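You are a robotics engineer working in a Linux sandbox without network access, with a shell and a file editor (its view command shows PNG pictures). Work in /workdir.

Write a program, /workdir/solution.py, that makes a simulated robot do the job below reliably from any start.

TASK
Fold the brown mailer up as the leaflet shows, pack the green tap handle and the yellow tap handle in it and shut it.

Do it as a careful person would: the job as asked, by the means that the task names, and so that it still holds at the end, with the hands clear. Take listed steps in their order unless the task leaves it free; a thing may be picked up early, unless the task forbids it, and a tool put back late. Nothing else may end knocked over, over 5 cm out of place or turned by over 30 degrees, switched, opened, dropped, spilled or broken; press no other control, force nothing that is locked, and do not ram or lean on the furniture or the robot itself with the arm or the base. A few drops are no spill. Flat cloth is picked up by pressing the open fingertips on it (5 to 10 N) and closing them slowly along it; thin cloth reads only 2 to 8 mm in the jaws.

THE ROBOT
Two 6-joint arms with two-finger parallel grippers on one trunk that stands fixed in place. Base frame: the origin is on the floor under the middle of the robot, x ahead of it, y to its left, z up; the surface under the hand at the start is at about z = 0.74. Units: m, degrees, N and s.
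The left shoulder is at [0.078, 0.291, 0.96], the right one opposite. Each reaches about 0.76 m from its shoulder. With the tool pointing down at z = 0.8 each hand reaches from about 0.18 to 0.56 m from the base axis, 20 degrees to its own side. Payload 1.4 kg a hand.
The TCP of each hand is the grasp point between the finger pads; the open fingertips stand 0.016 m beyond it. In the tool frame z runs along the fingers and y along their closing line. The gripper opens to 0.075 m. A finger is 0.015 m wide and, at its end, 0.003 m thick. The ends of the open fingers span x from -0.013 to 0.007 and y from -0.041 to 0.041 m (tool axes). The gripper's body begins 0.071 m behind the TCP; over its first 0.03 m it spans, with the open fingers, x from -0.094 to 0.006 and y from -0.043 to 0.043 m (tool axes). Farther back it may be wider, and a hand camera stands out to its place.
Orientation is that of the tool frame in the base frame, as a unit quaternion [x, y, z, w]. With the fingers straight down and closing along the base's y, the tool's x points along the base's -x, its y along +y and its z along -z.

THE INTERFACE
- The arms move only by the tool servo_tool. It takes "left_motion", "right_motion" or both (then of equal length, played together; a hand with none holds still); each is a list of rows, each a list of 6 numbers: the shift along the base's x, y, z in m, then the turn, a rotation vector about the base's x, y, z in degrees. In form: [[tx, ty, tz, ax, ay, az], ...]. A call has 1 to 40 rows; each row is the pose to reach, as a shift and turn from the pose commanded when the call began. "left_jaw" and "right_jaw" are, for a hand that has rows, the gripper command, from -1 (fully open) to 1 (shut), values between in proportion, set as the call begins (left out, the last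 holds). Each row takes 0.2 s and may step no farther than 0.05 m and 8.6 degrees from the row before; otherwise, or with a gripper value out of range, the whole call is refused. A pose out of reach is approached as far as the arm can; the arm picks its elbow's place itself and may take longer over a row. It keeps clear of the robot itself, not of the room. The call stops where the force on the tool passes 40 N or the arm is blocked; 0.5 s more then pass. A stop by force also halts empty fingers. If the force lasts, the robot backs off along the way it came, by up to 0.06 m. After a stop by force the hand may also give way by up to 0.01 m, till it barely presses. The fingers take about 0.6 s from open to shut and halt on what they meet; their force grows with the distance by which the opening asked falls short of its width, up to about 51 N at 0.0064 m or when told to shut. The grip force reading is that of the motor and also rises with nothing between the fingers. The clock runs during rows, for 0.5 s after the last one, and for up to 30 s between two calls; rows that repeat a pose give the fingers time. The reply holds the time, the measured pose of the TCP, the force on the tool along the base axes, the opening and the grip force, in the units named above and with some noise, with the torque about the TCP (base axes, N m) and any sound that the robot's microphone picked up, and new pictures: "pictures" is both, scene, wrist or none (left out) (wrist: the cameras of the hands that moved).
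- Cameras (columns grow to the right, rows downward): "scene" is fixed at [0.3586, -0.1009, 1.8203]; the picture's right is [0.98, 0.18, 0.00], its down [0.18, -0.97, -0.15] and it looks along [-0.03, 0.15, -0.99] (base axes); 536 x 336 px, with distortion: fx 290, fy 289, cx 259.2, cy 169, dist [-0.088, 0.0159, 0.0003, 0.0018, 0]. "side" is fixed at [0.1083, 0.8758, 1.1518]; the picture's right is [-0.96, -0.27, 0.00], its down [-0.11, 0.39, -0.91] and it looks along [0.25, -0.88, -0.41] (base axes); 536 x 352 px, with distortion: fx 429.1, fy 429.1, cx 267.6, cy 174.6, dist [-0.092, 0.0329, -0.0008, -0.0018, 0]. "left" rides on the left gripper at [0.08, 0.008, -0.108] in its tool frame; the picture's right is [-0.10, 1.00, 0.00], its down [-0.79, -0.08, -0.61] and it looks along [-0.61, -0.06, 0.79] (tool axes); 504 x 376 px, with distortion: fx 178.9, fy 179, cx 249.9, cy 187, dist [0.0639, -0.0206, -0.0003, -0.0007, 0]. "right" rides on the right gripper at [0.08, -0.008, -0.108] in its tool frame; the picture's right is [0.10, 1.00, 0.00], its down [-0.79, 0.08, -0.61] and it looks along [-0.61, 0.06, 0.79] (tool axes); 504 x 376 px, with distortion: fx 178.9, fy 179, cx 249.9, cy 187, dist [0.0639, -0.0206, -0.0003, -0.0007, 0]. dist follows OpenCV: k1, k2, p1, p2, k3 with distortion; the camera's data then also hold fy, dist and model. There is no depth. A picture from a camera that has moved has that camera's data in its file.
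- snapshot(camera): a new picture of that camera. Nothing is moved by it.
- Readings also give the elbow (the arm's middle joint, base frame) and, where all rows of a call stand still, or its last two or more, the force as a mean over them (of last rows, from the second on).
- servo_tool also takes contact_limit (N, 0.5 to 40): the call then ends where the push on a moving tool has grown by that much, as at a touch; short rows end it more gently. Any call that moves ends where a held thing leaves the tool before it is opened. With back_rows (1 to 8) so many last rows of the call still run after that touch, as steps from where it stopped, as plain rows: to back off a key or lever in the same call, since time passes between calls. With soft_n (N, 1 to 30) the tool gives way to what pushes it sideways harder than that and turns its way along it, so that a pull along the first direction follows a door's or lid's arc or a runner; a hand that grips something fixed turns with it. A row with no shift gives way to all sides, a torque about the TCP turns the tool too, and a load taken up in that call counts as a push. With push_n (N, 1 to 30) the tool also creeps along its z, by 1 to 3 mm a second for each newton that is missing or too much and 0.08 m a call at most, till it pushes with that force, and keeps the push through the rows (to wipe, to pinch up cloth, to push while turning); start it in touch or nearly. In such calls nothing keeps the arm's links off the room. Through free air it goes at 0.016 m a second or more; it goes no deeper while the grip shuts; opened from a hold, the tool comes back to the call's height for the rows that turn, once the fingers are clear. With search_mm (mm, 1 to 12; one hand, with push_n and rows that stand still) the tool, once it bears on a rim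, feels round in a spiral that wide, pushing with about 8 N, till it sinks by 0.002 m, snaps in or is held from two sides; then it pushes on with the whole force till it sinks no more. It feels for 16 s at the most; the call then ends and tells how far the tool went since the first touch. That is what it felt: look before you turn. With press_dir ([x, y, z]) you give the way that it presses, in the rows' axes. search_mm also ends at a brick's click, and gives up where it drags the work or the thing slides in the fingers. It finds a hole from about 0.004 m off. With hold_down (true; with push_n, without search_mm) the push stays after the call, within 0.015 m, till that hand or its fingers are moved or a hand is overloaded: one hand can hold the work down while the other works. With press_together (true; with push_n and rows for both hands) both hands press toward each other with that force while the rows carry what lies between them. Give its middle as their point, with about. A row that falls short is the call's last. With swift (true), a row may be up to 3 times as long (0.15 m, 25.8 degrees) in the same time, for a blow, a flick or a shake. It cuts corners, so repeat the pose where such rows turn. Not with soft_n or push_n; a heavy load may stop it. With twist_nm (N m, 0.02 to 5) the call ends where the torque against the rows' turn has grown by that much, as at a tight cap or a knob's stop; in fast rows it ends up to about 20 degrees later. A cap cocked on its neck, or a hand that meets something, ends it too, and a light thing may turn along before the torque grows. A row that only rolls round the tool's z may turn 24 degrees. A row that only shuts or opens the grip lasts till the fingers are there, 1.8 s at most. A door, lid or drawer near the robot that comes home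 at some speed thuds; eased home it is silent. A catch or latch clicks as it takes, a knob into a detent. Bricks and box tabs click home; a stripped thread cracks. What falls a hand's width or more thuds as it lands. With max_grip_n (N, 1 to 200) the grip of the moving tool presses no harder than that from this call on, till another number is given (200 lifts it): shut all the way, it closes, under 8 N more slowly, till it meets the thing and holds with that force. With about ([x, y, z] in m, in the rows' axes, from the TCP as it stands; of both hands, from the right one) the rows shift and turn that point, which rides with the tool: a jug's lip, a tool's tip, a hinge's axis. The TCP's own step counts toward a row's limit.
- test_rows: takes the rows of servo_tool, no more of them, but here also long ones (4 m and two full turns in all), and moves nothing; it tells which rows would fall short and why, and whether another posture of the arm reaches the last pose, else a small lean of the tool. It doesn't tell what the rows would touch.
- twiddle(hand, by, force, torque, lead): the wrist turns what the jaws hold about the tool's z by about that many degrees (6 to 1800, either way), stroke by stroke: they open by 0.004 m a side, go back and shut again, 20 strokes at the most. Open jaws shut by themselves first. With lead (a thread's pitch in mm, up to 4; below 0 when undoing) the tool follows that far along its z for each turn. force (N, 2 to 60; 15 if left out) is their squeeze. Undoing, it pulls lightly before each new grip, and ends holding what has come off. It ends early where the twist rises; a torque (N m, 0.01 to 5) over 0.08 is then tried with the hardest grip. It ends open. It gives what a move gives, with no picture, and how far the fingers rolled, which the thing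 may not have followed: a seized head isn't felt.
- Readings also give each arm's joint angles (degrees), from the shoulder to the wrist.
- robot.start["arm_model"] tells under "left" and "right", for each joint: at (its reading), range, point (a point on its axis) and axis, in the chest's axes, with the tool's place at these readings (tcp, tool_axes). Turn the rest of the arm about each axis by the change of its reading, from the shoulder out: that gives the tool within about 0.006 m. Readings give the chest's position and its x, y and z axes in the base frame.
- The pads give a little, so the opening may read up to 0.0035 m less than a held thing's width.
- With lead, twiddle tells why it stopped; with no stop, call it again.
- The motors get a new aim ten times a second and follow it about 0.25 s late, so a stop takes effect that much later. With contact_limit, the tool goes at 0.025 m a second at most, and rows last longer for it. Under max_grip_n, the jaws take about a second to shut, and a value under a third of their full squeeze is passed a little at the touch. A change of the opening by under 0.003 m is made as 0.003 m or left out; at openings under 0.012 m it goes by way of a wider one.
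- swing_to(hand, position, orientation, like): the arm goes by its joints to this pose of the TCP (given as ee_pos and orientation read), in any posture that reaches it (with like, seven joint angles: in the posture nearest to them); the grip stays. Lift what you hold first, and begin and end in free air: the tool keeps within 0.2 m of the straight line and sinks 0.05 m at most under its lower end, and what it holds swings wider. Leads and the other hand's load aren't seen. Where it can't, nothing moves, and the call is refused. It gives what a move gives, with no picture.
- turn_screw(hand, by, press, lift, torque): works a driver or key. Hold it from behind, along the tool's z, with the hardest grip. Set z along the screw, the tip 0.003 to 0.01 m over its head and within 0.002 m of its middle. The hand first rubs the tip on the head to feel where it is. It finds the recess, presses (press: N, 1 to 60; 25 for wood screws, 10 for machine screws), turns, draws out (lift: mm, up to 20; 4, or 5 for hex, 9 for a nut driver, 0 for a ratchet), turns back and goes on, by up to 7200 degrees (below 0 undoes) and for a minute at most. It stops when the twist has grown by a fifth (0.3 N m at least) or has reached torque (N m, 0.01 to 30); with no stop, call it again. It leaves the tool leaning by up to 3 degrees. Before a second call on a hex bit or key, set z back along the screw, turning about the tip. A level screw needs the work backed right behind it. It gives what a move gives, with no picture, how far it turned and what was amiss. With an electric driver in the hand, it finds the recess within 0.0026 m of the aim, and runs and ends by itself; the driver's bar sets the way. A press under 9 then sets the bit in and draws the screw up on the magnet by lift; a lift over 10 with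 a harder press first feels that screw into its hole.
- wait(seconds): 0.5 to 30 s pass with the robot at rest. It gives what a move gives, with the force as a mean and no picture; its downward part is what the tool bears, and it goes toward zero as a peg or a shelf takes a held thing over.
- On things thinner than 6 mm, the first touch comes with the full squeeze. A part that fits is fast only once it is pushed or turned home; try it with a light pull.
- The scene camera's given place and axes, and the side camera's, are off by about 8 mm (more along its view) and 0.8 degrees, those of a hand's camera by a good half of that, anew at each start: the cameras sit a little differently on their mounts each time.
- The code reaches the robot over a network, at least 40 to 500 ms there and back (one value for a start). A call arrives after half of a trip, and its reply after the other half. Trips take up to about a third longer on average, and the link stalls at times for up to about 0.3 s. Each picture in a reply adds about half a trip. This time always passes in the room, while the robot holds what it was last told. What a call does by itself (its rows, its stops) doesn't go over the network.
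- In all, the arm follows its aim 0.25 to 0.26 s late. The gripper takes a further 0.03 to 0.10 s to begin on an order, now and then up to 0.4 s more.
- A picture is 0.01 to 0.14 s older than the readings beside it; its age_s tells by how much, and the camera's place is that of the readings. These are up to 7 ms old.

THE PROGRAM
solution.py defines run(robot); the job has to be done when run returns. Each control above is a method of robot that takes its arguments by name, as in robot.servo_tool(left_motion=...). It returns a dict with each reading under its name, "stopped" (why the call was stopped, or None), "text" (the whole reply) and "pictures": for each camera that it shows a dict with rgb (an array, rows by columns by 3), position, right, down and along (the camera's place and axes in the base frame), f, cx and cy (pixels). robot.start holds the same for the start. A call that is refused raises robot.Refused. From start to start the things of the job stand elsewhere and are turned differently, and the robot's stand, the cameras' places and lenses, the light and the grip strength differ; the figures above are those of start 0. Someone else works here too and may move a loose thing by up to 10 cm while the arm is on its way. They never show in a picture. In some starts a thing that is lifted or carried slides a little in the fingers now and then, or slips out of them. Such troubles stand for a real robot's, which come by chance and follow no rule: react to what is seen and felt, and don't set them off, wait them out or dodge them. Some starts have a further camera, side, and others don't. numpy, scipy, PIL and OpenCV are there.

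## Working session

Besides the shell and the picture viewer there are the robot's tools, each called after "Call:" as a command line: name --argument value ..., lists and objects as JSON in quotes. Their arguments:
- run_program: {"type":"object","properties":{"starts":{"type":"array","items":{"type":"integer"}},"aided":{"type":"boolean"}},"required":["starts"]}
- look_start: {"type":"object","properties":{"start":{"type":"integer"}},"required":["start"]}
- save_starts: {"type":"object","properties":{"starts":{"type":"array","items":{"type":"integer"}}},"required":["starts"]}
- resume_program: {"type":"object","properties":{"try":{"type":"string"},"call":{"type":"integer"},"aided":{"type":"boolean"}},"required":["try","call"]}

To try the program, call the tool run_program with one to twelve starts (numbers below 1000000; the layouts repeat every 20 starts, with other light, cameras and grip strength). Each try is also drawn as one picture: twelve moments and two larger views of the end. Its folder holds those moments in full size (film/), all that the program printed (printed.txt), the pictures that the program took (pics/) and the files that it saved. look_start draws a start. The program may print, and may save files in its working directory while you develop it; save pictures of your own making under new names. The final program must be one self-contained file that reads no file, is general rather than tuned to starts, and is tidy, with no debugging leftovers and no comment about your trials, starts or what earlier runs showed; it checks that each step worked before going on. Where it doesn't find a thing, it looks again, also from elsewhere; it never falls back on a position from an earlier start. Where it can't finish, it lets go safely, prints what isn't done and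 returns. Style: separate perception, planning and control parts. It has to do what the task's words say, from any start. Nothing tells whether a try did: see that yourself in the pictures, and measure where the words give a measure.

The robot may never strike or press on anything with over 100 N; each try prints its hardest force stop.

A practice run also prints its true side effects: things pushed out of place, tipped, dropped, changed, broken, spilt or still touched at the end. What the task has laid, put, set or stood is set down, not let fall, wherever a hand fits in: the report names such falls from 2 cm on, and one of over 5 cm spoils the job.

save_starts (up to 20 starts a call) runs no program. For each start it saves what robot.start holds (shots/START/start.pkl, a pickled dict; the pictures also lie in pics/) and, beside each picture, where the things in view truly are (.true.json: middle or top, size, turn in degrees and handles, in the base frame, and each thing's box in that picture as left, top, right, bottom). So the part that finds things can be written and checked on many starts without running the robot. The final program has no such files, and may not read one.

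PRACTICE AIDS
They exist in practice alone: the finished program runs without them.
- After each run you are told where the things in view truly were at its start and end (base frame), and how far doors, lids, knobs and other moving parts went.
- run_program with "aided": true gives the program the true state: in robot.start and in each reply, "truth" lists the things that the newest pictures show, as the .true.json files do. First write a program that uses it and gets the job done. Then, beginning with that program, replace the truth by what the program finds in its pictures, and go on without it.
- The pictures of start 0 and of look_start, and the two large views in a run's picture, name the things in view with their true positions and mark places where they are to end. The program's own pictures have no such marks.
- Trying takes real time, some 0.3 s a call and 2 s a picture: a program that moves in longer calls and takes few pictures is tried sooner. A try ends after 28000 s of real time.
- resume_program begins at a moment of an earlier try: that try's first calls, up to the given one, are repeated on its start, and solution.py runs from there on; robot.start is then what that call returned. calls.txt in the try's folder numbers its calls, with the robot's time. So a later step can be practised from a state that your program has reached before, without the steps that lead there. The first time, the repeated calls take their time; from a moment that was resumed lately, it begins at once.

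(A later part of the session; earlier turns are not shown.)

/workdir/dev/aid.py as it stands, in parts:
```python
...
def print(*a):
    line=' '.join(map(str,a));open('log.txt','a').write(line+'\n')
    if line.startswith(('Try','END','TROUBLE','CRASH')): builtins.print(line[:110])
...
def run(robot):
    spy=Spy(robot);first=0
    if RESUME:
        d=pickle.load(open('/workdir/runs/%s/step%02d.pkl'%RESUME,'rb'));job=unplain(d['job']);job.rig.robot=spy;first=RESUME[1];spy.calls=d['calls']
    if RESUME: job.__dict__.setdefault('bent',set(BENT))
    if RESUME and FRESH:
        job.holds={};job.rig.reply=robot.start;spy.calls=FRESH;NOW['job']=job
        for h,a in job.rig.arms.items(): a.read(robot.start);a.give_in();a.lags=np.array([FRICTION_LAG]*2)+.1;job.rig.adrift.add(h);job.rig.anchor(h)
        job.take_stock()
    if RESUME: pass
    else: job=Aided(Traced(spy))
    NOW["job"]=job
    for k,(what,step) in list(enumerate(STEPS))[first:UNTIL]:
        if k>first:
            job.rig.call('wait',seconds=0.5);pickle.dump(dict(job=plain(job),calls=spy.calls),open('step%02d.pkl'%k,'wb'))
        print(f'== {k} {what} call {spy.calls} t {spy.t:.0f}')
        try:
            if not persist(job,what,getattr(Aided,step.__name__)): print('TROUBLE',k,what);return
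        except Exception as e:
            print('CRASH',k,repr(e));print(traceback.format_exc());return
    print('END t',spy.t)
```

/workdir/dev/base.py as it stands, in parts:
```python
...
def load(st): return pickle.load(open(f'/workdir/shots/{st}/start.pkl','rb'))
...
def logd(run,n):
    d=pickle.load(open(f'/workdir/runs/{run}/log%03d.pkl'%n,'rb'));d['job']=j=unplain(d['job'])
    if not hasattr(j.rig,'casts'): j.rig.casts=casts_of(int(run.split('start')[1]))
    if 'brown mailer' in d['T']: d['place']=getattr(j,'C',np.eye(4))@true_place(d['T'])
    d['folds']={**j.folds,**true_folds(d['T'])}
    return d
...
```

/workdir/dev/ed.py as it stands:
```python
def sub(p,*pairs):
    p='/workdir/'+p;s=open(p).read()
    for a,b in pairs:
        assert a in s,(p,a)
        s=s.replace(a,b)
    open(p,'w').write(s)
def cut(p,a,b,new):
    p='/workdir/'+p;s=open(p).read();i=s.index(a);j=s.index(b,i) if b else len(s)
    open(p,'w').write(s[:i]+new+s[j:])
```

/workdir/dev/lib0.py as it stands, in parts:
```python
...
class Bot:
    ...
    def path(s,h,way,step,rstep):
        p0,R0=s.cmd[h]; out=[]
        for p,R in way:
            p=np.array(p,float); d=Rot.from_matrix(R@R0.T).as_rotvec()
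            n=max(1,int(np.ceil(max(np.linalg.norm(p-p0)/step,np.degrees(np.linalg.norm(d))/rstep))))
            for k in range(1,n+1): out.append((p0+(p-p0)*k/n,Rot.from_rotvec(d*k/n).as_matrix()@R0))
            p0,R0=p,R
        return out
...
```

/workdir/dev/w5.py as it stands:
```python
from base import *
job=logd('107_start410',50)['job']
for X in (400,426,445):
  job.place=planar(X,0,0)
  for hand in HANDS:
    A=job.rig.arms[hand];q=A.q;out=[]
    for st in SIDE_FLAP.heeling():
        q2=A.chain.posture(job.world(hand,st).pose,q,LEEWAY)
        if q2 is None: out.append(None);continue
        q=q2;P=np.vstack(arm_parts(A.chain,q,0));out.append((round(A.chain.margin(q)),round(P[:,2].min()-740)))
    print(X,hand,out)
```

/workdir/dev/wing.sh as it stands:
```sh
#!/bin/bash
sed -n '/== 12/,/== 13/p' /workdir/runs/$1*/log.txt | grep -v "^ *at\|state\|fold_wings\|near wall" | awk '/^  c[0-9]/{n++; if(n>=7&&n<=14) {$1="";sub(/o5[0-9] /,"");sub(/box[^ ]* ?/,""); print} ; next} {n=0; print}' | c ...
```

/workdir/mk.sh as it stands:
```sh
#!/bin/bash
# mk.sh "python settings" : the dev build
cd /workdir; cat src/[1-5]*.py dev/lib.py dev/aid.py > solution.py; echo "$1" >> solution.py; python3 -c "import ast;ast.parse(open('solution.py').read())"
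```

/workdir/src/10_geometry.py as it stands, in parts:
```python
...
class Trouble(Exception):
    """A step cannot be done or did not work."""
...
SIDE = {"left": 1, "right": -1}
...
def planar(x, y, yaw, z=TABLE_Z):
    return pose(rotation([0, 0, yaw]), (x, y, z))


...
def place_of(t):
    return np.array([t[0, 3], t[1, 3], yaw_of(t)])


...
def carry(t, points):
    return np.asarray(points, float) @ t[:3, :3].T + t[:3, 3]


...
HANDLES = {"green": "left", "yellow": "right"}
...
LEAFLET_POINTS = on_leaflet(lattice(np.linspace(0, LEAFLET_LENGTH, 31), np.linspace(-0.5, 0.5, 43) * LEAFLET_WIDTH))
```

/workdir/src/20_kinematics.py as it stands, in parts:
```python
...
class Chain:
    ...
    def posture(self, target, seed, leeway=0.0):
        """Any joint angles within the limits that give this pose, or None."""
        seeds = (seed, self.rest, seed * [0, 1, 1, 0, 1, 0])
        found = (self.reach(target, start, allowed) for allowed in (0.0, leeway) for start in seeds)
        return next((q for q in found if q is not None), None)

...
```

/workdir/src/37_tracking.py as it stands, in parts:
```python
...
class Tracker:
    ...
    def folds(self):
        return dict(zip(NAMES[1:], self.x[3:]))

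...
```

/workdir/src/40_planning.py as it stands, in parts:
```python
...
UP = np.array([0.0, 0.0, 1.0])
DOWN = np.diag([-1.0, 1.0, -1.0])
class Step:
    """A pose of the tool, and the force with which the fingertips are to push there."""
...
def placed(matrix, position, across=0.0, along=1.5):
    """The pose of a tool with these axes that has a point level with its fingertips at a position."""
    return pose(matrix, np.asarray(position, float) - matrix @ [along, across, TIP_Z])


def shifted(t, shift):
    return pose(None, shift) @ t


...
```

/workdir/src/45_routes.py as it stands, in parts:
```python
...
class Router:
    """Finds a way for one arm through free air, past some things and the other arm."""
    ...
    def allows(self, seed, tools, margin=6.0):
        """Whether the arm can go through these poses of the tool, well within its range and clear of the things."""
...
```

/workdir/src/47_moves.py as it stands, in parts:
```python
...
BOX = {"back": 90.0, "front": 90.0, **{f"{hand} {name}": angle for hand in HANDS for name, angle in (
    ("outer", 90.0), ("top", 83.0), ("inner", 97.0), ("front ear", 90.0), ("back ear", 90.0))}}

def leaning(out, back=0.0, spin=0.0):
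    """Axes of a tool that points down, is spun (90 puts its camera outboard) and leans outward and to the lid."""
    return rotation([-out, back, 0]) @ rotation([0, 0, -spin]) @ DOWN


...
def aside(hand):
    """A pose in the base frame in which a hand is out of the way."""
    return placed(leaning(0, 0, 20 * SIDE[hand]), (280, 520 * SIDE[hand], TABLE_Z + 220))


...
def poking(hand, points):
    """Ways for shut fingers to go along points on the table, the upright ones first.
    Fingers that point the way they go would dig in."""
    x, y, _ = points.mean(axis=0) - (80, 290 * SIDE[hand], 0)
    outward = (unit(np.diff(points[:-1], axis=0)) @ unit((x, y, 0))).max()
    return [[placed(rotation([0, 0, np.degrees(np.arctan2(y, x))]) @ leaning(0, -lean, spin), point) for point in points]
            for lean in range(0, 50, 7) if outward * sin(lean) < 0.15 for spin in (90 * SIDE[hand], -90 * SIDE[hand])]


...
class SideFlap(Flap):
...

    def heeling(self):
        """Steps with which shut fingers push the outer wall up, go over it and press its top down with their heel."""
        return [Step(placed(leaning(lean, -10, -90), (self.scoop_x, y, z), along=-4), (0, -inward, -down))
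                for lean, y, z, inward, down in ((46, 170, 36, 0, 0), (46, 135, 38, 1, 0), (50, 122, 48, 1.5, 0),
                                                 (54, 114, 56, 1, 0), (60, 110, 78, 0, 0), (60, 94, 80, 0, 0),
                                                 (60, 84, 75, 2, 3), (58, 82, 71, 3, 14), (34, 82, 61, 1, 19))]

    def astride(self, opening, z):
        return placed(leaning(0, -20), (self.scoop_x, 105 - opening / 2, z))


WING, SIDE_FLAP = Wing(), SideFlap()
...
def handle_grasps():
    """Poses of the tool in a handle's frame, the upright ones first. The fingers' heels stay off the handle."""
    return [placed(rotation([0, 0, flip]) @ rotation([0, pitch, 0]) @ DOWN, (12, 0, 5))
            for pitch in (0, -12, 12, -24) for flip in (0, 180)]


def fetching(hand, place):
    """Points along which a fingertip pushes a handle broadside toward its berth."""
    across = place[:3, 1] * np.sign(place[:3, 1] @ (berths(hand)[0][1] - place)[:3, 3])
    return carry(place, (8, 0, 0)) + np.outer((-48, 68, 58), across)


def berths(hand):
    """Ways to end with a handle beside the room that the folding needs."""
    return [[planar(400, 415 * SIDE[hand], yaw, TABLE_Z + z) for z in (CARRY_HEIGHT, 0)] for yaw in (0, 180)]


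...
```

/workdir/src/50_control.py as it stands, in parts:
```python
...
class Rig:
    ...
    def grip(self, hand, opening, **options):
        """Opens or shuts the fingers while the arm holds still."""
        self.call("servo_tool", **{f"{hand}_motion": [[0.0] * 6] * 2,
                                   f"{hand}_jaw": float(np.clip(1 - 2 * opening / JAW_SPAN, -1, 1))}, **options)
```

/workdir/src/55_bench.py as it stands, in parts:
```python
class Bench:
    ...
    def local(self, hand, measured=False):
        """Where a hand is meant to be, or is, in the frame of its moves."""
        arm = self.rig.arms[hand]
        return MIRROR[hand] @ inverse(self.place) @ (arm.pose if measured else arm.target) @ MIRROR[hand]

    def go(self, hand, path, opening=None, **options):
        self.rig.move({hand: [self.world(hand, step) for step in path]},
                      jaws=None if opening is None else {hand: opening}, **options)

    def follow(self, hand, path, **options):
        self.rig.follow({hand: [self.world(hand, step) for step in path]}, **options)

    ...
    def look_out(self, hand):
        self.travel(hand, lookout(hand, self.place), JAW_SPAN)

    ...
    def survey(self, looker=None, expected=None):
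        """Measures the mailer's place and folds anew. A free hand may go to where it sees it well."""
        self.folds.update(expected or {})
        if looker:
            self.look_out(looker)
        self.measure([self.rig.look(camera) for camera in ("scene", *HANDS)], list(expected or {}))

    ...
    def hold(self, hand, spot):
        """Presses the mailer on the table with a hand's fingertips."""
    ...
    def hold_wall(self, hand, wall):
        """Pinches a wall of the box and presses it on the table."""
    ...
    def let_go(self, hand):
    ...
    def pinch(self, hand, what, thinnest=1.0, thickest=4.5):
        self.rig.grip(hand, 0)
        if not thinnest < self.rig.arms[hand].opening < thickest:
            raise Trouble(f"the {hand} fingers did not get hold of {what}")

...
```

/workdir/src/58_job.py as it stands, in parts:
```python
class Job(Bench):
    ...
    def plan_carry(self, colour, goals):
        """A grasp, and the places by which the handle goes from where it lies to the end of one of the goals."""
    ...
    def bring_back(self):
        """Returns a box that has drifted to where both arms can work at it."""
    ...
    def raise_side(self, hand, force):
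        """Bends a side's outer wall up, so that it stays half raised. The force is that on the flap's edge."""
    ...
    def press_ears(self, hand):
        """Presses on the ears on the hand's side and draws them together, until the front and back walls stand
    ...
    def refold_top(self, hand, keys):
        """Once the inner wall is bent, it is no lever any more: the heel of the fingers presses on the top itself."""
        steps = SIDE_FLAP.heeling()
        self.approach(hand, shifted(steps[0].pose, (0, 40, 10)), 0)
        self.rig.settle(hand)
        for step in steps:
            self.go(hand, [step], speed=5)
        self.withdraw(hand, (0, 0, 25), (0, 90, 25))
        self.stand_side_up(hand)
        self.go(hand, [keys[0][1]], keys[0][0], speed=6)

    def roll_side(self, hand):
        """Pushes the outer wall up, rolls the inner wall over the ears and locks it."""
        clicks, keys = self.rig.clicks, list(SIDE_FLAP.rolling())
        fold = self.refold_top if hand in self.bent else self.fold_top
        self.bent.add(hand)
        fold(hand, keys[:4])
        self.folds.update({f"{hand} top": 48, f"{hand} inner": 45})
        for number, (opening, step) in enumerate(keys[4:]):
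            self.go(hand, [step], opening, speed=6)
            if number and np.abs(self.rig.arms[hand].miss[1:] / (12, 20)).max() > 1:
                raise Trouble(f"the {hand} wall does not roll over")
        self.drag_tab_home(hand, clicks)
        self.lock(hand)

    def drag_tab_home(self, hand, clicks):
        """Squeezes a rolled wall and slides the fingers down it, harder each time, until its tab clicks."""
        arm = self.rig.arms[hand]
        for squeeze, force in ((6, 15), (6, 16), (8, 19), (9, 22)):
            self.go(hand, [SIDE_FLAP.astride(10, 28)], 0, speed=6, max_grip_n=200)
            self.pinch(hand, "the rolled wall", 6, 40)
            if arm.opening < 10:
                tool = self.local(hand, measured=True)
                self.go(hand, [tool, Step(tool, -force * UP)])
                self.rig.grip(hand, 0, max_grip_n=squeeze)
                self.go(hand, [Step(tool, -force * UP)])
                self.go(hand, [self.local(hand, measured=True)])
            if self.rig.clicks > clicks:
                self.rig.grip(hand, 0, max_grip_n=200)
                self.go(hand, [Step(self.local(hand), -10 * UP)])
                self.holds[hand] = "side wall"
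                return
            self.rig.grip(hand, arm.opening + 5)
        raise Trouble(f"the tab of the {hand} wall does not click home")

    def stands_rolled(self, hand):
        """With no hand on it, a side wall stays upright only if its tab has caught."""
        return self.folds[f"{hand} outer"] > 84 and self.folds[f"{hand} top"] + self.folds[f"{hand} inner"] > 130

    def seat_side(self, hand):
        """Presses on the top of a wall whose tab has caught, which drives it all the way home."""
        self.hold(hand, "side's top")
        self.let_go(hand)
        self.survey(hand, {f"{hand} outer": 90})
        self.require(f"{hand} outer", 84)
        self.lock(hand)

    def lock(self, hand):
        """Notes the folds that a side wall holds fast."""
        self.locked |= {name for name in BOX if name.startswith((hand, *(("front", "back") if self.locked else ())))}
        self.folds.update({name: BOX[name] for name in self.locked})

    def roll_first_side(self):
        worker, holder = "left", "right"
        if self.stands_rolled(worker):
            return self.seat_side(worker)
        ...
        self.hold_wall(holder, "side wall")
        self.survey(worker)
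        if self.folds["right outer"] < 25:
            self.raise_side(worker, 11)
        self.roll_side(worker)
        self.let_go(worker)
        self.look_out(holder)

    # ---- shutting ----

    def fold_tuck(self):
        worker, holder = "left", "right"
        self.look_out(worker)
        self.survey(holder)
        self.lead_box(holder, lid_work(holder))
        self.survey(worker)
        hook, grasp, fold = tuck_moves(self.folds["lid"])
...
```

```bash
cd /workdir; python3 - <<'E'
import sys;sys.path.insert(0,'dev')
from ed import *
cut('src/47_moves.py','    def heeling(self):','    def astride(','''    def rocking(self):
        """Steps with which the end of the shut fingers pushes the outer wall up, comes to lie on its top
        and rocks that over."""
        return [Step(placed(leaning(lean, -10, -90), (self.scoop_x, y, z), along=-4), (0, -inward, -down))
                for lean, y, z, inward, down in ((46, 170, 36, 0, 0), (46, 135, 38, 1, 0), (48, 122, 48, 1.5, 0),
                                                 (50, 111, 58, 1.5, 0), (50, 106, 64, 2, 0), (38, 104, 64, 4, 9),
                                                 (18, 104, 64, 3, 16), (-6, 104, 64, 1, 19))]

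''')
sub('src/58_job.py',('''the heel of the fingers presses on the top itself."""
        steps = SIDE_FLAP.heeling()''','''the fingertips press on the top itself."""
        steps = SIDE_FLAP.rocking()'''),
('''        for step in steps:
            self.go(hand, [step], speed=5)
''','''        self.go(hand, steps[:5], speed=6)
        self.follow(hand, [steps[4]] * 3, most=3, rows=1, gain=(0.8, 0, 0.8))
        for step in steps[5:]:
            self.go(hand, [step], speed=5)
'''))
E
sed -i 's/heeling/rocking/' dev/w5.py; cd dev; python3 w5.py | head -4; cd ..
./mk.sh "UNTIL=10;TRIES=1;TRACE=('fold_top','refold_top','drag_tab_home','hold');PEEK=('right','left');RESUME=('102_start410',9);FRESH=1025;BENT=['right']"
```

```text
400 left [(27, 14), (17, 16), (14, 22), (12, 29), (10, 35), (9, 58), (4, 64), (2, 63)]
400 right [(34, 14), (25, 16), (22, 22), (19, 29), (18, 35), (16, 58), (12, 64), (2, 62)]
426 left [(26, 14), (18, 16), (15, 22), (12, 29), (11, 35), (10, 58), (6, 64), (2, 63)]
426 right [(34, 14), (25, 16), (22, 22), (20, 29), (18, 35), (17, 58), (13, 64), (4, 62)]
```

Call:
resume_program --try "101_start410" --call 1025 --aided true

```text
start 410: the program ran to its end; ended at 2211 s after 100 calls; force stops 0; side effects: none; picture: runs/110_start410/film.png
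truly, at the start (base frame, m): brown mailer middle [0.512, -0.14, 0.741], turned 118.0 degrees; green tap handle middle [0.699, 0.298, 0.749], turned -130.0 degrees; brown mailer inside top [0.508, -0.142, 0.743], turned 118.0 degrees; yellow tap handle middle [0.397, -0.43, 0.749], turned -70.0 degrees; brown mailer tuck flap middle [0.3, -0.251, 0.741], turned to -0.0 degrees (shut 90.0, open 0.0); brown mailer left lid wing middle [0.421, -0.316, 0.741], turned to 0.0 degrees (shut 90.0, open 0.0); brown mailer lid middle [0.368, -0.215, 0.741], turned to -0.0 degrees (shut 90.0, open 0.0); brown mailer left back ear middle [0.497, -0.286, 0.741], turned to 0.0 degrees (shut 90.0, open 0.0)
truly, at the end (base frame, m): brown mailer middle [0.433, -0.026, 0.741], turned -89.0 degrees; brown mailer inside top [0.437, -0.026, 0.743], turned -89.0 degrees; yellow tap handle middle [0.394, -0.42, 0.749], turned -1.0 degrees; brown mailer right wall top middle [0.435, -0.126, 0.803], turned to 80.2 degrees (shut 90.0, open 0.0); brown mailer right front ear middle [0.406, -0.126, 0.771], turned to 89.4 degrees (shut 90.0, open 0.0); brown mailer right inner wall middle [0.435, -0.122, 0.774], turned to 99.1 degrees (shut 90.0, open 0.0); brown mailer right outer wall middle [0.435, -0.129, 0.772], turned to 89.6 degrees (shut 90.0, open 0.0); brown mailer right back ear middle [0.464, -0.125, 0.771], turned to 89.5 degrees (shut 90.0, open 0.0); brown mailer front wall middle [0.381, -0.027, 0.772], turned to 89.2 degrees (shut 90.0, open 0.0); brown mailer right lid wing middle [0.514, -0.137, 0.846], turned to 18.9 degrees (shut 90.0, open 0.0); brown mailer left lid wing middle [0.515, 0.09, 0.841], turned to 0.0 degrees (shut 90.0, open 0.0); brown mailer back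 wall middle [0.485, -0.025, 0.772], turned to 89.1 degrees (shut 90.0, open 0.0); brown mailer left wall top middle [0.431, 0.074, 0.803], turned to 82.1 degrees (shut 90.0, open 0.0); brown mailer lid middle [0.517, -0.024, 0.841], turned to -38.1 degrees (shut 90.0, open 0.0); brown mailer left outer wall middle [0.431, 0.078, 0.772], turned to 89.6 degrees (shut 90.0, open 0.0); brown mailer left inner wall middle [0.431, 0.071, 0.774], turned to 97.2 degrees (shut 90.0, open 0.0)
truly, parts that move: brown mailer tuck flap turns from 90 (shut) to 0 (open) degrees: -0 at the start, -0 to 0.1 on the way, 0.1 at the end; brown mailer left lid wing turns from 90 (shut) to 0 (open) degrees: 0 at the start, 0 to 0.1 on the way, 0 at the end; brown mailer lid turns from 90 (shut) to 0 (open) degrees: -0 at the start, -38.1 to -0 on the way, -38.1 at the end; brown mailer left back ear turns from 90 (shut) to 0 (open) degrees: 0 at the start, 0 to 89.8 on the way, 89.5 at the end; brown mailer right lid wing turns from 90 (shut) to 0 (open) degrees: 18.8 at the start, 18.8 to 18.9 on the way, 18.9 at the end; brown mailer right inner wall turns from 90 (shut) to 0 (open) degrees: 71.5 at the start, 63.2 to 111 on the way, 99.1 at the end; brown mailer right wall top turns from 90 (shut) to 0 (open) degrees: 34.7 at the start, 34.6 to 96.7 on the way, 80.2 at the end; brown mailer left wall top turns from 90 (shut) to 0 (open) degrees: 81.2 at the start, 81.2 to 82.5 on the way, 82.1 at the end
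END t 2210.9
```

```bash
cd /workdir; cat runs/110*/log.txt | cut -c1-100 | head -28
```

```text
49 take_stock c1032 [427.1, -14.6, 2.8] d[-3, 12, 0] e[-1.1, 0.8, -0.0] fit264 Rbe=88 Rfe=88 Ro=52 R
== 9 roll the right wall in call 1032 t 2078
  pinch the side wall 8.6
50 roll_second_side c1044 [426.3, -14.2, 2.7] d[-1, 0, 0] e[-1.8, 0.2, -0.1] fit191 B=89 | Ro~74/52 
  c1051 r -10,106,60 m1,3,7 p0,2,0 o0 box2,0,0 Rbe=90 Rfe=90 Ro=90
  c1054 r -10,106,60 m1,3,7 p0,2,0 o0 box2,0,0 
  c1057 r -13,99,69 m5,-4,-2 p-1,2,2 o0 box2,1,0 
  c1060 r -7,101,70 m-1,-3,-3 p1,2,1 o0 box2,1,0 Ro=88
  c1063 r -9,95,67 m1,-6,-1 p0,4,-9 o0 box2,1,0 Ro=90 Rt=48
  c1066 r -10,93,63 m2,-7,2 p0,3,-16 o0 box2,1,0 Rt=73
  c1069 r -10,95,60 m2,-5,4 p0,1,-19 o0 box2,1,0 Rt=97 Ri=65
  c1076 r -8,103,65 m2,-1,6 p0,2,-1 o20 box2,1,0 Ro=86 Rt=53
  c1088 r -8,100,24 m2,0,5 p0,0,0 o8 box2,2,0 Ro=90 Rt=69 Ri=111
  pinch the rolled wall 8.3
  c1092 r -10,100,21 m2,0,3 p0,0,-15 o8 box2,2,0 
  c1096 r -10,100,20 m2,0,4 p0,0,-15 o9 box2,2,0 Rt=78 Ri=102
  c1099 r -9,100,21 m-2,-1,-1 p0,0,0 o9 box2,2,0 Rt=80 Ri=101
  c1103 r -8,101,23 m2,1,6 p0,0,0 o9 box2,2,0 
  pinch the rolled wall 8.6
  c1107 r -10,101,19 m2,0,4 p0,0,-16 o9 box2,2,0 
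  CLICK 1108 ['heard: click']
  c1111 r -13,101,8 m5,0,14 p0,0,-16 o9 box2,1,0 Rt=81 Ri=99
  c1114 r -12,99,7 m-1,-1,1 p0,0,0 o9 box2,1,0 
  c1118 r -13,100,6 m0,-1,2 p0,0,-10 o8 box2,1,0 
END t 2210.9
```

```bash
cd /workdir; ./mk.sh "UNTIL=13;TRIES=2;TRACE=('hold','fold_wing');PEEK=('right','left');RESUME=('102_start407',9);FRESH=630;BENT=['right']"; sed -i 's/^        job.take_stock()$/        job.folds.update({h+" "+k:v for h in BENT for k,v in (("top",48),("inner",45))});job.take_stock()/' dev/aid.py;  ./mk.sh "UNTIL=13;TRIES=2;TRACE=('hold','fold_wing');PEEK=('right','left');RESUME=('102_start407',9);FRESH=630;BENT=['right']"
```

```text
(no output)
```

Call:
resume_program --try "101_start407" --call 630 --aided true

```text
start 407: the program ran to its end; ended at 1491 s after 304 calls; force stops 0; side effects: handle box front is still touched; picture: runs/111_start407/film.png
truly, at the start (base frame, m): brown mailer middle [0.278, 0.008, 0.741], turned -64.0 degrees; green tap handle middle [0.486, 0.276, 0.749], turned -171.0 degrees; brown mailer inside top [0.282, 0.01, 0.743], turned -64.0 degrees; yellow tap handle middle [0.276, -0.399, 0.749], turned 7.0 degrees; brown mailer right inner wall middle [0.365, -0.173, 0.741], turned to -0.0 degrees (shut 90.0, open 0.0); brown mailer right wall top middle [0.351, -0.143, 0.741], turned to -0.0 degrees (shut 90.0, open 0.0); brown mailer back wall middle [0.352, 0.043, 0.741], turned to -0.0 degrees (shut 90.0, open 0.0); brown mailer left back ear middle [0.298, 0.153, 0.741], turned to 0.0 degrees (shut 90.0, open 0.0); brown mailer right outer wall middle [0.336, -0.113, 0.741], turned to -0.0 degrees (shut 90.0, open 0.0); brown mailer right front ear middle [0.259, -0.137, 0.741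], turned to -0.0 degrees (shut 90.0, open 0.0); brown mailer left outer wall middle [0.22, 0.129, 0.741], turned to -0.0 degrees (shut 90.0, open 0.0); brown mailer left lid wing middle [0.375, 0.181, 0.741], turned to 0.0 degrees (shut 90.0, open 0.0); brown mailer lid middle [0.425, 0.078, 0.741], turned to -0.0 degrees (shut 90.0, open 0.0); brown mailer right back ear middle [0.404, -0.068, 0.741], turned to 0.0 degrees (shut 90.0, open 0.0); brown mailer left wall top middle [0.206, 0.159, 0.741], turned to -0.0 degrees (shut 90.0, open 0.0); brown mailer left inner wall middle [0.191, 0.189, 0.741], turned to -0.0 degrees (shut 90.0, open 0.0)
truly, at the end (base frame, m): brown mailer middle [0.373, 0.0, 0.741], turned -88.0 degrees; green tap handle middle [0.39, 0.001, 0.752], turned 92.0 degrees; brown mailer inside top [0.377, 0.0, 0.743], turned -88.0 degrees; yellow tap handle middle [0.352, -0.001, 0.752], turned 95.0 degrees; brown mailer front wall middle [0.321, -0.002, 0.772], turned to 90.3 degrees (shut 90.0, open 0.0); brown mailer left front ear middle [0.341, 0.099, 0.77], turned to 89.5 degrees (shut 90.0, open 0.0); brown mailer left wall top middle [0.369, 0.1, 0.803], turned to 82.5 degrees (shut 90.0, open 0.0); brown mailer left inner wall middle [0.369, 0.096, 0.774], turned to 96.8 degrees (shut 90.0, open 0.0); brown mailer left outer wall middle [0.369, 0.104, 0.772], turned to 89.6 degrees (shut 90.0, open 0.0); brown mailer left lid wing middle [0.404, 0.091, 0.855], turned to 96.3 degrees (shut 90.0, open 0.0); brown mailer back wall middle [0.424, 0.002, 0.772], turned to 90.4 degrees (shut 90.0, open 0.0); brown mailer right lid wing middle [0.41, -0.089, 0.855], turned to 95.2 degrees (shut 90.0, open 0.0); brown mailer lid middle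 [0.429, 0.002, 0.852], turned to -6.7 degrees (shut 90.0, open 0.0); brown mailer right inner wall middle [0.376, -0.096, 0.773], turned to 89.1 degrees (shut 90.0, open 0.0); brown mailer right wall top middle [0.376, -0.1, 0.803], turned to 90.2 degrees (shut 90.0, open 0.0); brown mailer right outer wall middle [0.376, -0.103, 0.772], turned to 89.5 degrees (shut 90.0, open 0.0)
truly, parts that move: brown mailer right inner wall turns from 90 (shut) to 0 (open) degrees: -0 at the start, -0 to 102.6 on the way, 89.1 at the end; brown mailer right wall top turns from 90 (shut) to 0 (open) degrees: -0 at the start, -0 to 91.9 on the way, 90.2 at the end; brown mailer back wall turns from 90 (shut) to 0 (open) degrees: -0 at the start, -0 to 91.3 on the way, 90.4 at the end; brown mailer left back ear turns from 90 (shut) to 0 (open) degrees: 0 at the start, 0 to 89.5 on the way, 89.5 at the end; brown mailer right outer wall turns from 90 (shut) to 0 (open) degrees: -0 at the start, -0 to 89.7 on the way, 89.5 at the end; brown mailer right front ear turns from 90 (shut) to 0 (open) degrees: -0 at the start, -0 to 89.5 on the way, 89.4 at the end; brown mailer left outer wall turns from 90 (shut) to 0 (open) degrees: -0 at the start, -0 to 89.6 on the way, 89.6 at the end; brown mailer left lid wing turns from 90 (shut) to 0 (open) degrees: 0 at the start, 0 to 172 on the way, 96.3 at the end
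END t 1490.2
```

```bash
cd /workdir; cat runs/111*/log.txt | cut -c1-120 | head -12; dev/wing.sh 111
```

```text
35 take_stock c637 [430.5, 18.6, 3.6] d[0, 19, 1] e[-1.1, 1.5, 0.4] fit348 Rbe=90 Rfe=90 Ro=90 Rt=76 Ri=103 | Rbe~82/90 
== 9 roll the right wall in call 637 t 1144
  CLICK 643 ['heard: click']
  c645 r -2,100,62 m2,2,3 p0,0,-16 o0 box1,-2,0 B=89 Rt=92 Ri=88
36 seat_side c650 [430.0, 16.9, 4.0] d[-1, -2, 0] e[-1.6, 0.9, -0.2] fit356  | Rbe~83/89 Rfe~82/89 Rt~58/92 Ri~94/87
== 10 pack the handles call 651 t 1170
37 pack_handles c655 [430.0, 16.5, 4.3] d[0, 0, 0] e[-1.6, 0.4, 0.1] fit314  | Rt~83/92 Ri~97/87
38 green [403.0, 409.0, 179.0] off [-2.6, -2.0, -1.5]
39 green [393.0, 422.0, -175.0] off [-12.5, 10.1, 4.8]
40 green [400.0, 413.0, -180.0] off [-6.3, 1.8, -0.2]
  pinch the green handle 35.4
  regauge green 11.0 true [18.6 -3.1] o 35.4
== 12 fold the wings call 762 t 1350
 l 46,113,102 m3,3,3 p-3,-3,0 Lw=52
 l 45,109,101 m1,3,4 p-2,-3,0 Lw=62
 l 41,105,102 m4,2,2 p-2,-3,0 lid=6 Lw=74
 l 40,99,102 m5,2,3 p-1,-2,0 lid=1 Lw=84
 l 41,93,104 m4,3,1 p-1,-2,0 lid=-2 Lw=94
 l 42,88,105 m3,3,0 p0,-2,0 lid=-5 Lw=102
 l 46,84,104 m1,1,1 p1,-2,0 lid=-6 Lw=108
 l 49,79,104 m1,0,1 p1,-2,0 Lw=116
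  pinch a folded wing 6.0
52 fold_wing c838 [372.6, 1.0, -1.5] d[-1, 0, 0] e[-1.8, 0.2, 0.3] fit168  | Rt~83/91 Ri~9
 r 48,117,104 m1,1,1 p-2,2,0 Rw=54
 r 44,111,104 m2,-1,1 p-2,2,0 Rw=66
 r 45,106,104 m0,-1,0 p-1,2,0 Rw=72
 r 45,100,104 m0,-2,1 p-1,2,0 Rw=82
 r 43,94,104 m2,-2,1 p-1,2,0 lid=-2 Rw=93
 r 46,89,105 m-1,-1,0 p0,2,0 lid=-4 Rw=100
 r 50,84,107 m-2,-1,-2 p1,2,0 lid=-7 Rw=108
 r 52,79,106 m-2,-1,-1 p1,2,0 Rw=116
  pinch a folded wing 6.0
55 fold_wing c934 [373.5, -0.5, 1.7] d[0, 0, 0] e[-1.9, 0.7, 0.5] fit211  | Rt~83/90 Ri~97
END t 1490.2
```

```bash
cd /workdir; python3 - <<'E'
import sys;sys.path.insert(0,'dev')
from ed import *
cut('src/58_job.py','    def drag_tab_home(','    # ---- shutting','''    def drag_tab_home(self, hand, clicks):
        """Squeezes a rolled wall and slides the fingers down it, harder each time, until its tab clicks."""
        arm = self.rig.arms[hand]
        for squeeze, force in ((6, 15), (6, 16), (8, 19), (9, 22)):
            self.go(hand, [SIDE_FLAP.astride(10, 28)], 0, speed=6, max_grip_n=200)
            self.pinch(hand, "the rolled wall", 6, 40)
            if arm.opening < 10:
                tool = self.local(hand, measured=True)
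                self.go(hand, [tool, Step(tool, -force * UP)])
                self.rig.grip(hand, 0, max_grip_n=squeeze)
                self.go(hand, [Step(tool, -force * UP)])
                self.go(hand, [self.local(hand, measured=True)])
            self.rig.grip(hand, arm.opening + 5, max_grip_n=200)
            if self.rig.clicks > clicks:
                self.go(hand, [SIDE_FLAP.astride(14, 28)], speed=8)
                self.holds[hand] = "side wall"
                return
        raise Trouble(f"the tab of the {hand} wall does not click home")

    def stands_rolled(self, hand):
        """With no hand on it, a side wall stays upright only if its tab has caught."""
        return self.folds[f"{hand} outer"] > 84 and self.folds[f"{hand} top"] + self.folds[f"{hand} inner"] > 130

    def seat_side(self, hand):
        """Presses on the top of a wall whose tab has caught, which drives it all the way home."""
        self.locked |= {name for name in BOX if name.startswith((hand, *(("front", "back") if hand == "right" else ())))}
        self.folds.update({name: BOX[name] for name in self.locked})
        self.survey(hand)
        self.hold(hand, "side's top")
        self.let_go(hand)

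    def roll_first_side(self):
        worker, holder = "left", "right"
        if not self.stands_rolled(worker):
            self.bring_back()
            if self.folds["left outer"] < 25:
                self.hold(holder, "floor's side")
                self.raise_side(worker, 8)
            self.look_out(worker)
            self.survey(holder)
            self.press_ears(holder)
            self.roll_side(worker)
            self.look_out(holder)
        self.seat_side(worker)

    def roll_second_side(self):
        worker, holder = "right", "left"
        if not self.stands_rolled(worker):
            self.survey(holder)
            self.bring_back()
            self.hold_wall(holder, "side wall")
            self.survey(worker)
            if self.folds["right outer"] < 25:
                self.raise_side(worker, 11)
            self.roll_side(worker)
            self.look_out(holder)
        self.seat_side(worker)

''')
sub('src/58_job.py',('''        self.drag_tab_home(hand, clicks)
        self.lock(hand)
''','''        self.drag_tab_home(hand, clicks)
        self.folds.update({name: BOX[name] for name in BOX if name.startswith(hand)})
'''),('''inner wall over the ears and locks it."""''','''inner wall over the ears until its tab catches."""'''))
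sub('src/47_moves.py',('("top", 83.0), ("inner", 97.0)','("top", 88.0), ("inner", 91.0)'))
E
cat > dev/w6.py <<'E'
from base import *
import json
for st in range(20):
    T={t['name']:t for f in glob.glob(f'/workdir/shots/{st}/pics/*.true.json') for t in (lambda j:j if isinstance(j,list) else j.get('things',j))(json.load(open(f)))}
    print(st,[(c[0],[round(x*1000) for x in T[c+' tap handle']['centre'][:2]],round(T[c+' tap handle']['yaw'])) for c in HANDLES if c+' tap handle' in T])
E
cd dev; ls ../shots/0 ../shots/0/* | head; python3 w6.py
```

```text
../shots/0/start.pkl

../shots/0:
pics
start.pkl

../shots/0/pics:
000_left.json
000_left.png
000_left.true.json
0 [('g', [395, 402], 145), ('y', [473, -236], -28)]
1 [('g', [378, 335], -87), ('y', [343, -287], -179)]
2 [('g', [539, 387], -50), ('y', [473, -218], -41)]
3 [('g', [475, 423], -91), ('y', [566, -192], -173)]
4 [('g', [463, 340], 37), ('y', [452, -186], 13)]
5 [('g', [482, 293], -106), ('y', [277, -461], -99)]
6 [('g', [508, 257], 135), ('y', [408, -404], -19)]
7 [('g', [486, 276], -171), ('y', [276, -399], 7)]
8 [('g', [432, 333], -152), ('y', [372, -280], -135)]
9 [('g', [442, 267], 107), ('y', [455, -455], 28)]
10 [('g', [699, 298], -130), ('y', [397, -430], -70)]
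11 [('g', [492, 270], -9), ('y', [394, -401], -142)]
12 [('g', [396, 378], -58), ('y', [466, -211], 132)]
13 [('g', [496, 196], 1), ('y', [412, -340], 77)]
14 [('g', [519, 356], -148), ('y', [611, -375], 21)]
15 [('g', [249, 390], 35), ('y', [413, -214], 37)]
16 [('g', [317, 249], 105), ('y', [434, -560], 90)]
17 [('g', [482, 299], -139), ('y', [392, -340], 125)]
18 [('g', [434, 404], -70), ('y', [510, -147], -11)]
19 [('g', [480, 138], 78), ('y', [460, -391], 98)]
```

```bash
cd /workdir/dev; cat > w7.py <<'E'
from base import *
from multiprocessing import Pool
job=logd('102_start407',3)['job'];print(place_of(job.leaflet))
def one(a):
    x,y,yaw=a;c='yellow';hand='right'
    job.handles[c]=planar(x,-y,yaw)
    job.rig.arms[hand].q=job.rig.arms[hand].chain.posture(aside(hand),job.rig.arms[hand].chain.rest)
    job.rig.arms['left'].q=job.rig.arms['left'].chain.posture(aside('left'),job.rig.arms['left'].chain.rest)
    g,w=job.plan_carry(c,berths(hand))
    if g is not None: return 'G'
    arm=job.rig.arms[hand];pts=fetching(hand,job.handles[c])
    router=Router(arm.chain,SIDE[hand],0,carry(job.leaflet,LEAFLET_POINTS),UP[None])
    ok=any(router.allows(arm.q,[shifted(way[0],50*UP)]+[shifted(t,5*UP) for t in way],18) for way in poking(hand,pts))
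    return 'p' if ok else '.'
xs=(190,205,220,235,250,270);ys=(200,260,320,390,460,540);yaws=range(0,360,30)
with Pool(8) as p: R=p.map(one,[(x,y,a) for x in xs for y in ys for a in yaws])
R=np.array(R).reshape(len(xs),len(ys),-1)
print('   ',*[str(y).ljust(12) for y in ys])
for x,r in zip(xs,R): print(x,*[''.join(k) for k in r])
E
nproc; time python3 w7.py
```

```text
2
[603.81  69.03  -2.57]
    200          260          320          390          460          540         
190 ............ ............ ............ ............ ............ GGGGGGGGGGGG
205 ............ ............ ............ ............ .G.......G.. GGGGGGGGGGGG
220 ..G.......G. ..G.......G. p.G.......G. ..G.......G. .GG....G.GGp GGGGGGGGGGGG
235 GGGGG...GGGG GGGGG...GGGG GGGGG.p.GGGG GGGGG...GGGG GGGGGp.GGGGG GGGGGGGGGGGG
250 GGGGG...GGGG GGGGG.ppGGGG GGGGG.p.GGGG GGGGGp..GGGG GGGGGp.GGGGG GGGGGGGGGGGG
270 GGGGGGGGGGGG GGGGGGGGGGGG GGGGGGGGGGGG GGGGGGGGGGGG GGGGGGGGGGGG GGGGGGGGGGGG
real	0m30.035s
user	0m57.537s
sys	0m0.193s
```

```bash
cd /workdir; python3 - <<'E'
import sys;sys.path.insert(0,'dev')
from ed import *
sub('src/47_moves.py',('''@ DOWN, (12, 0, 5))
            for pitch in (0, -12, 12, -24) for flip in (0, 180)]''','''@ DOWN, (x, 0, 5))
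            for x, pitch in ((12, 0), (12, -12), (12, 12), (12, -24), (12, -34), (36, -12), (36, -34)) for flip in (0, 180)]'''),
('''for lean in range(0, 50, 7) if outward''','''for lean in sorted(range(-28, 50, 7), key=abs) if outward'''))
E
cd dev; python3 w7.py
```

```text
[603.81  69.03  -2.57]
    200          260          320          390          460          540         
190 ............ p.....p..... p........... ............ ....pp...ppp GGGGGGGGGGGG
205 pp.......... pp....p..... pp....p....p p..........p .G..pp...Gpp GGGGGGGGGGGG
220 ppG...p...G. ppG...pp..G. ppG..ppp..Gp ppG..pp...Gp .GG.pp.G.GGp GGGGGGGGGGGG
235 GGGGG.ppGGGG GGGGG.ppGGGG GGGGGpppGGGG GGGGGpppGGGG GGGGGp.GGGGG GGGGGGGGGGGG
250 GGGGG.ppGGGG GGGGGpppGGGG GGGGGpppGGGG GGGGGpppGGGG GGGGGppGGGGG GGGGGGGGGGGG
270 GGGGGGGGGGGG GGGGGGGGGGGG GGGGGGGGGGGG GGGGGGGGGGGG GGGGGGGGGGGG GGGGGGGGGGGG
```

```bash
cd /workdir; ls; cat mk.sh; wc -l src/*.py; ls runs | tail -20
```

```text
dev
mk.sh
pics
runs
shots
solution.py
src
src_bak_0030
start0
tab.py
v
#!/bin/bash
# mk.sh "python settings" : the dev build
cd /workdir; cat src/[1-5]*.py dev/lib.py dev/aid.py > solution.py; echo "$1" >> solution.py; python3 -c "import ast;ast.parse(open('solution.py').read())"
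   219 src/10_geometry.py
   164 src/20_kinematics.py
   223 src/30_perception.py
    91 src/32_finding.py
    62 src/35_calibration.py
   184 src/37_tracking.py
    67 src/40_planning.py
    91 src/45_routes.py
   422 src/47_moves.py
   231 src/50_control.py
   194 src/55_bench.py
   632 src/58_job.py
  2580 total
101_start407
101_start408
101_start409
101_start410
101_start411
102_start405
102_start406
102_start407
102_start410
102_start427
102_start430
103_start427
104_start407
105_start407
106_start410
107_start410
108_start410
109_start410
110_start410
111_start407
```

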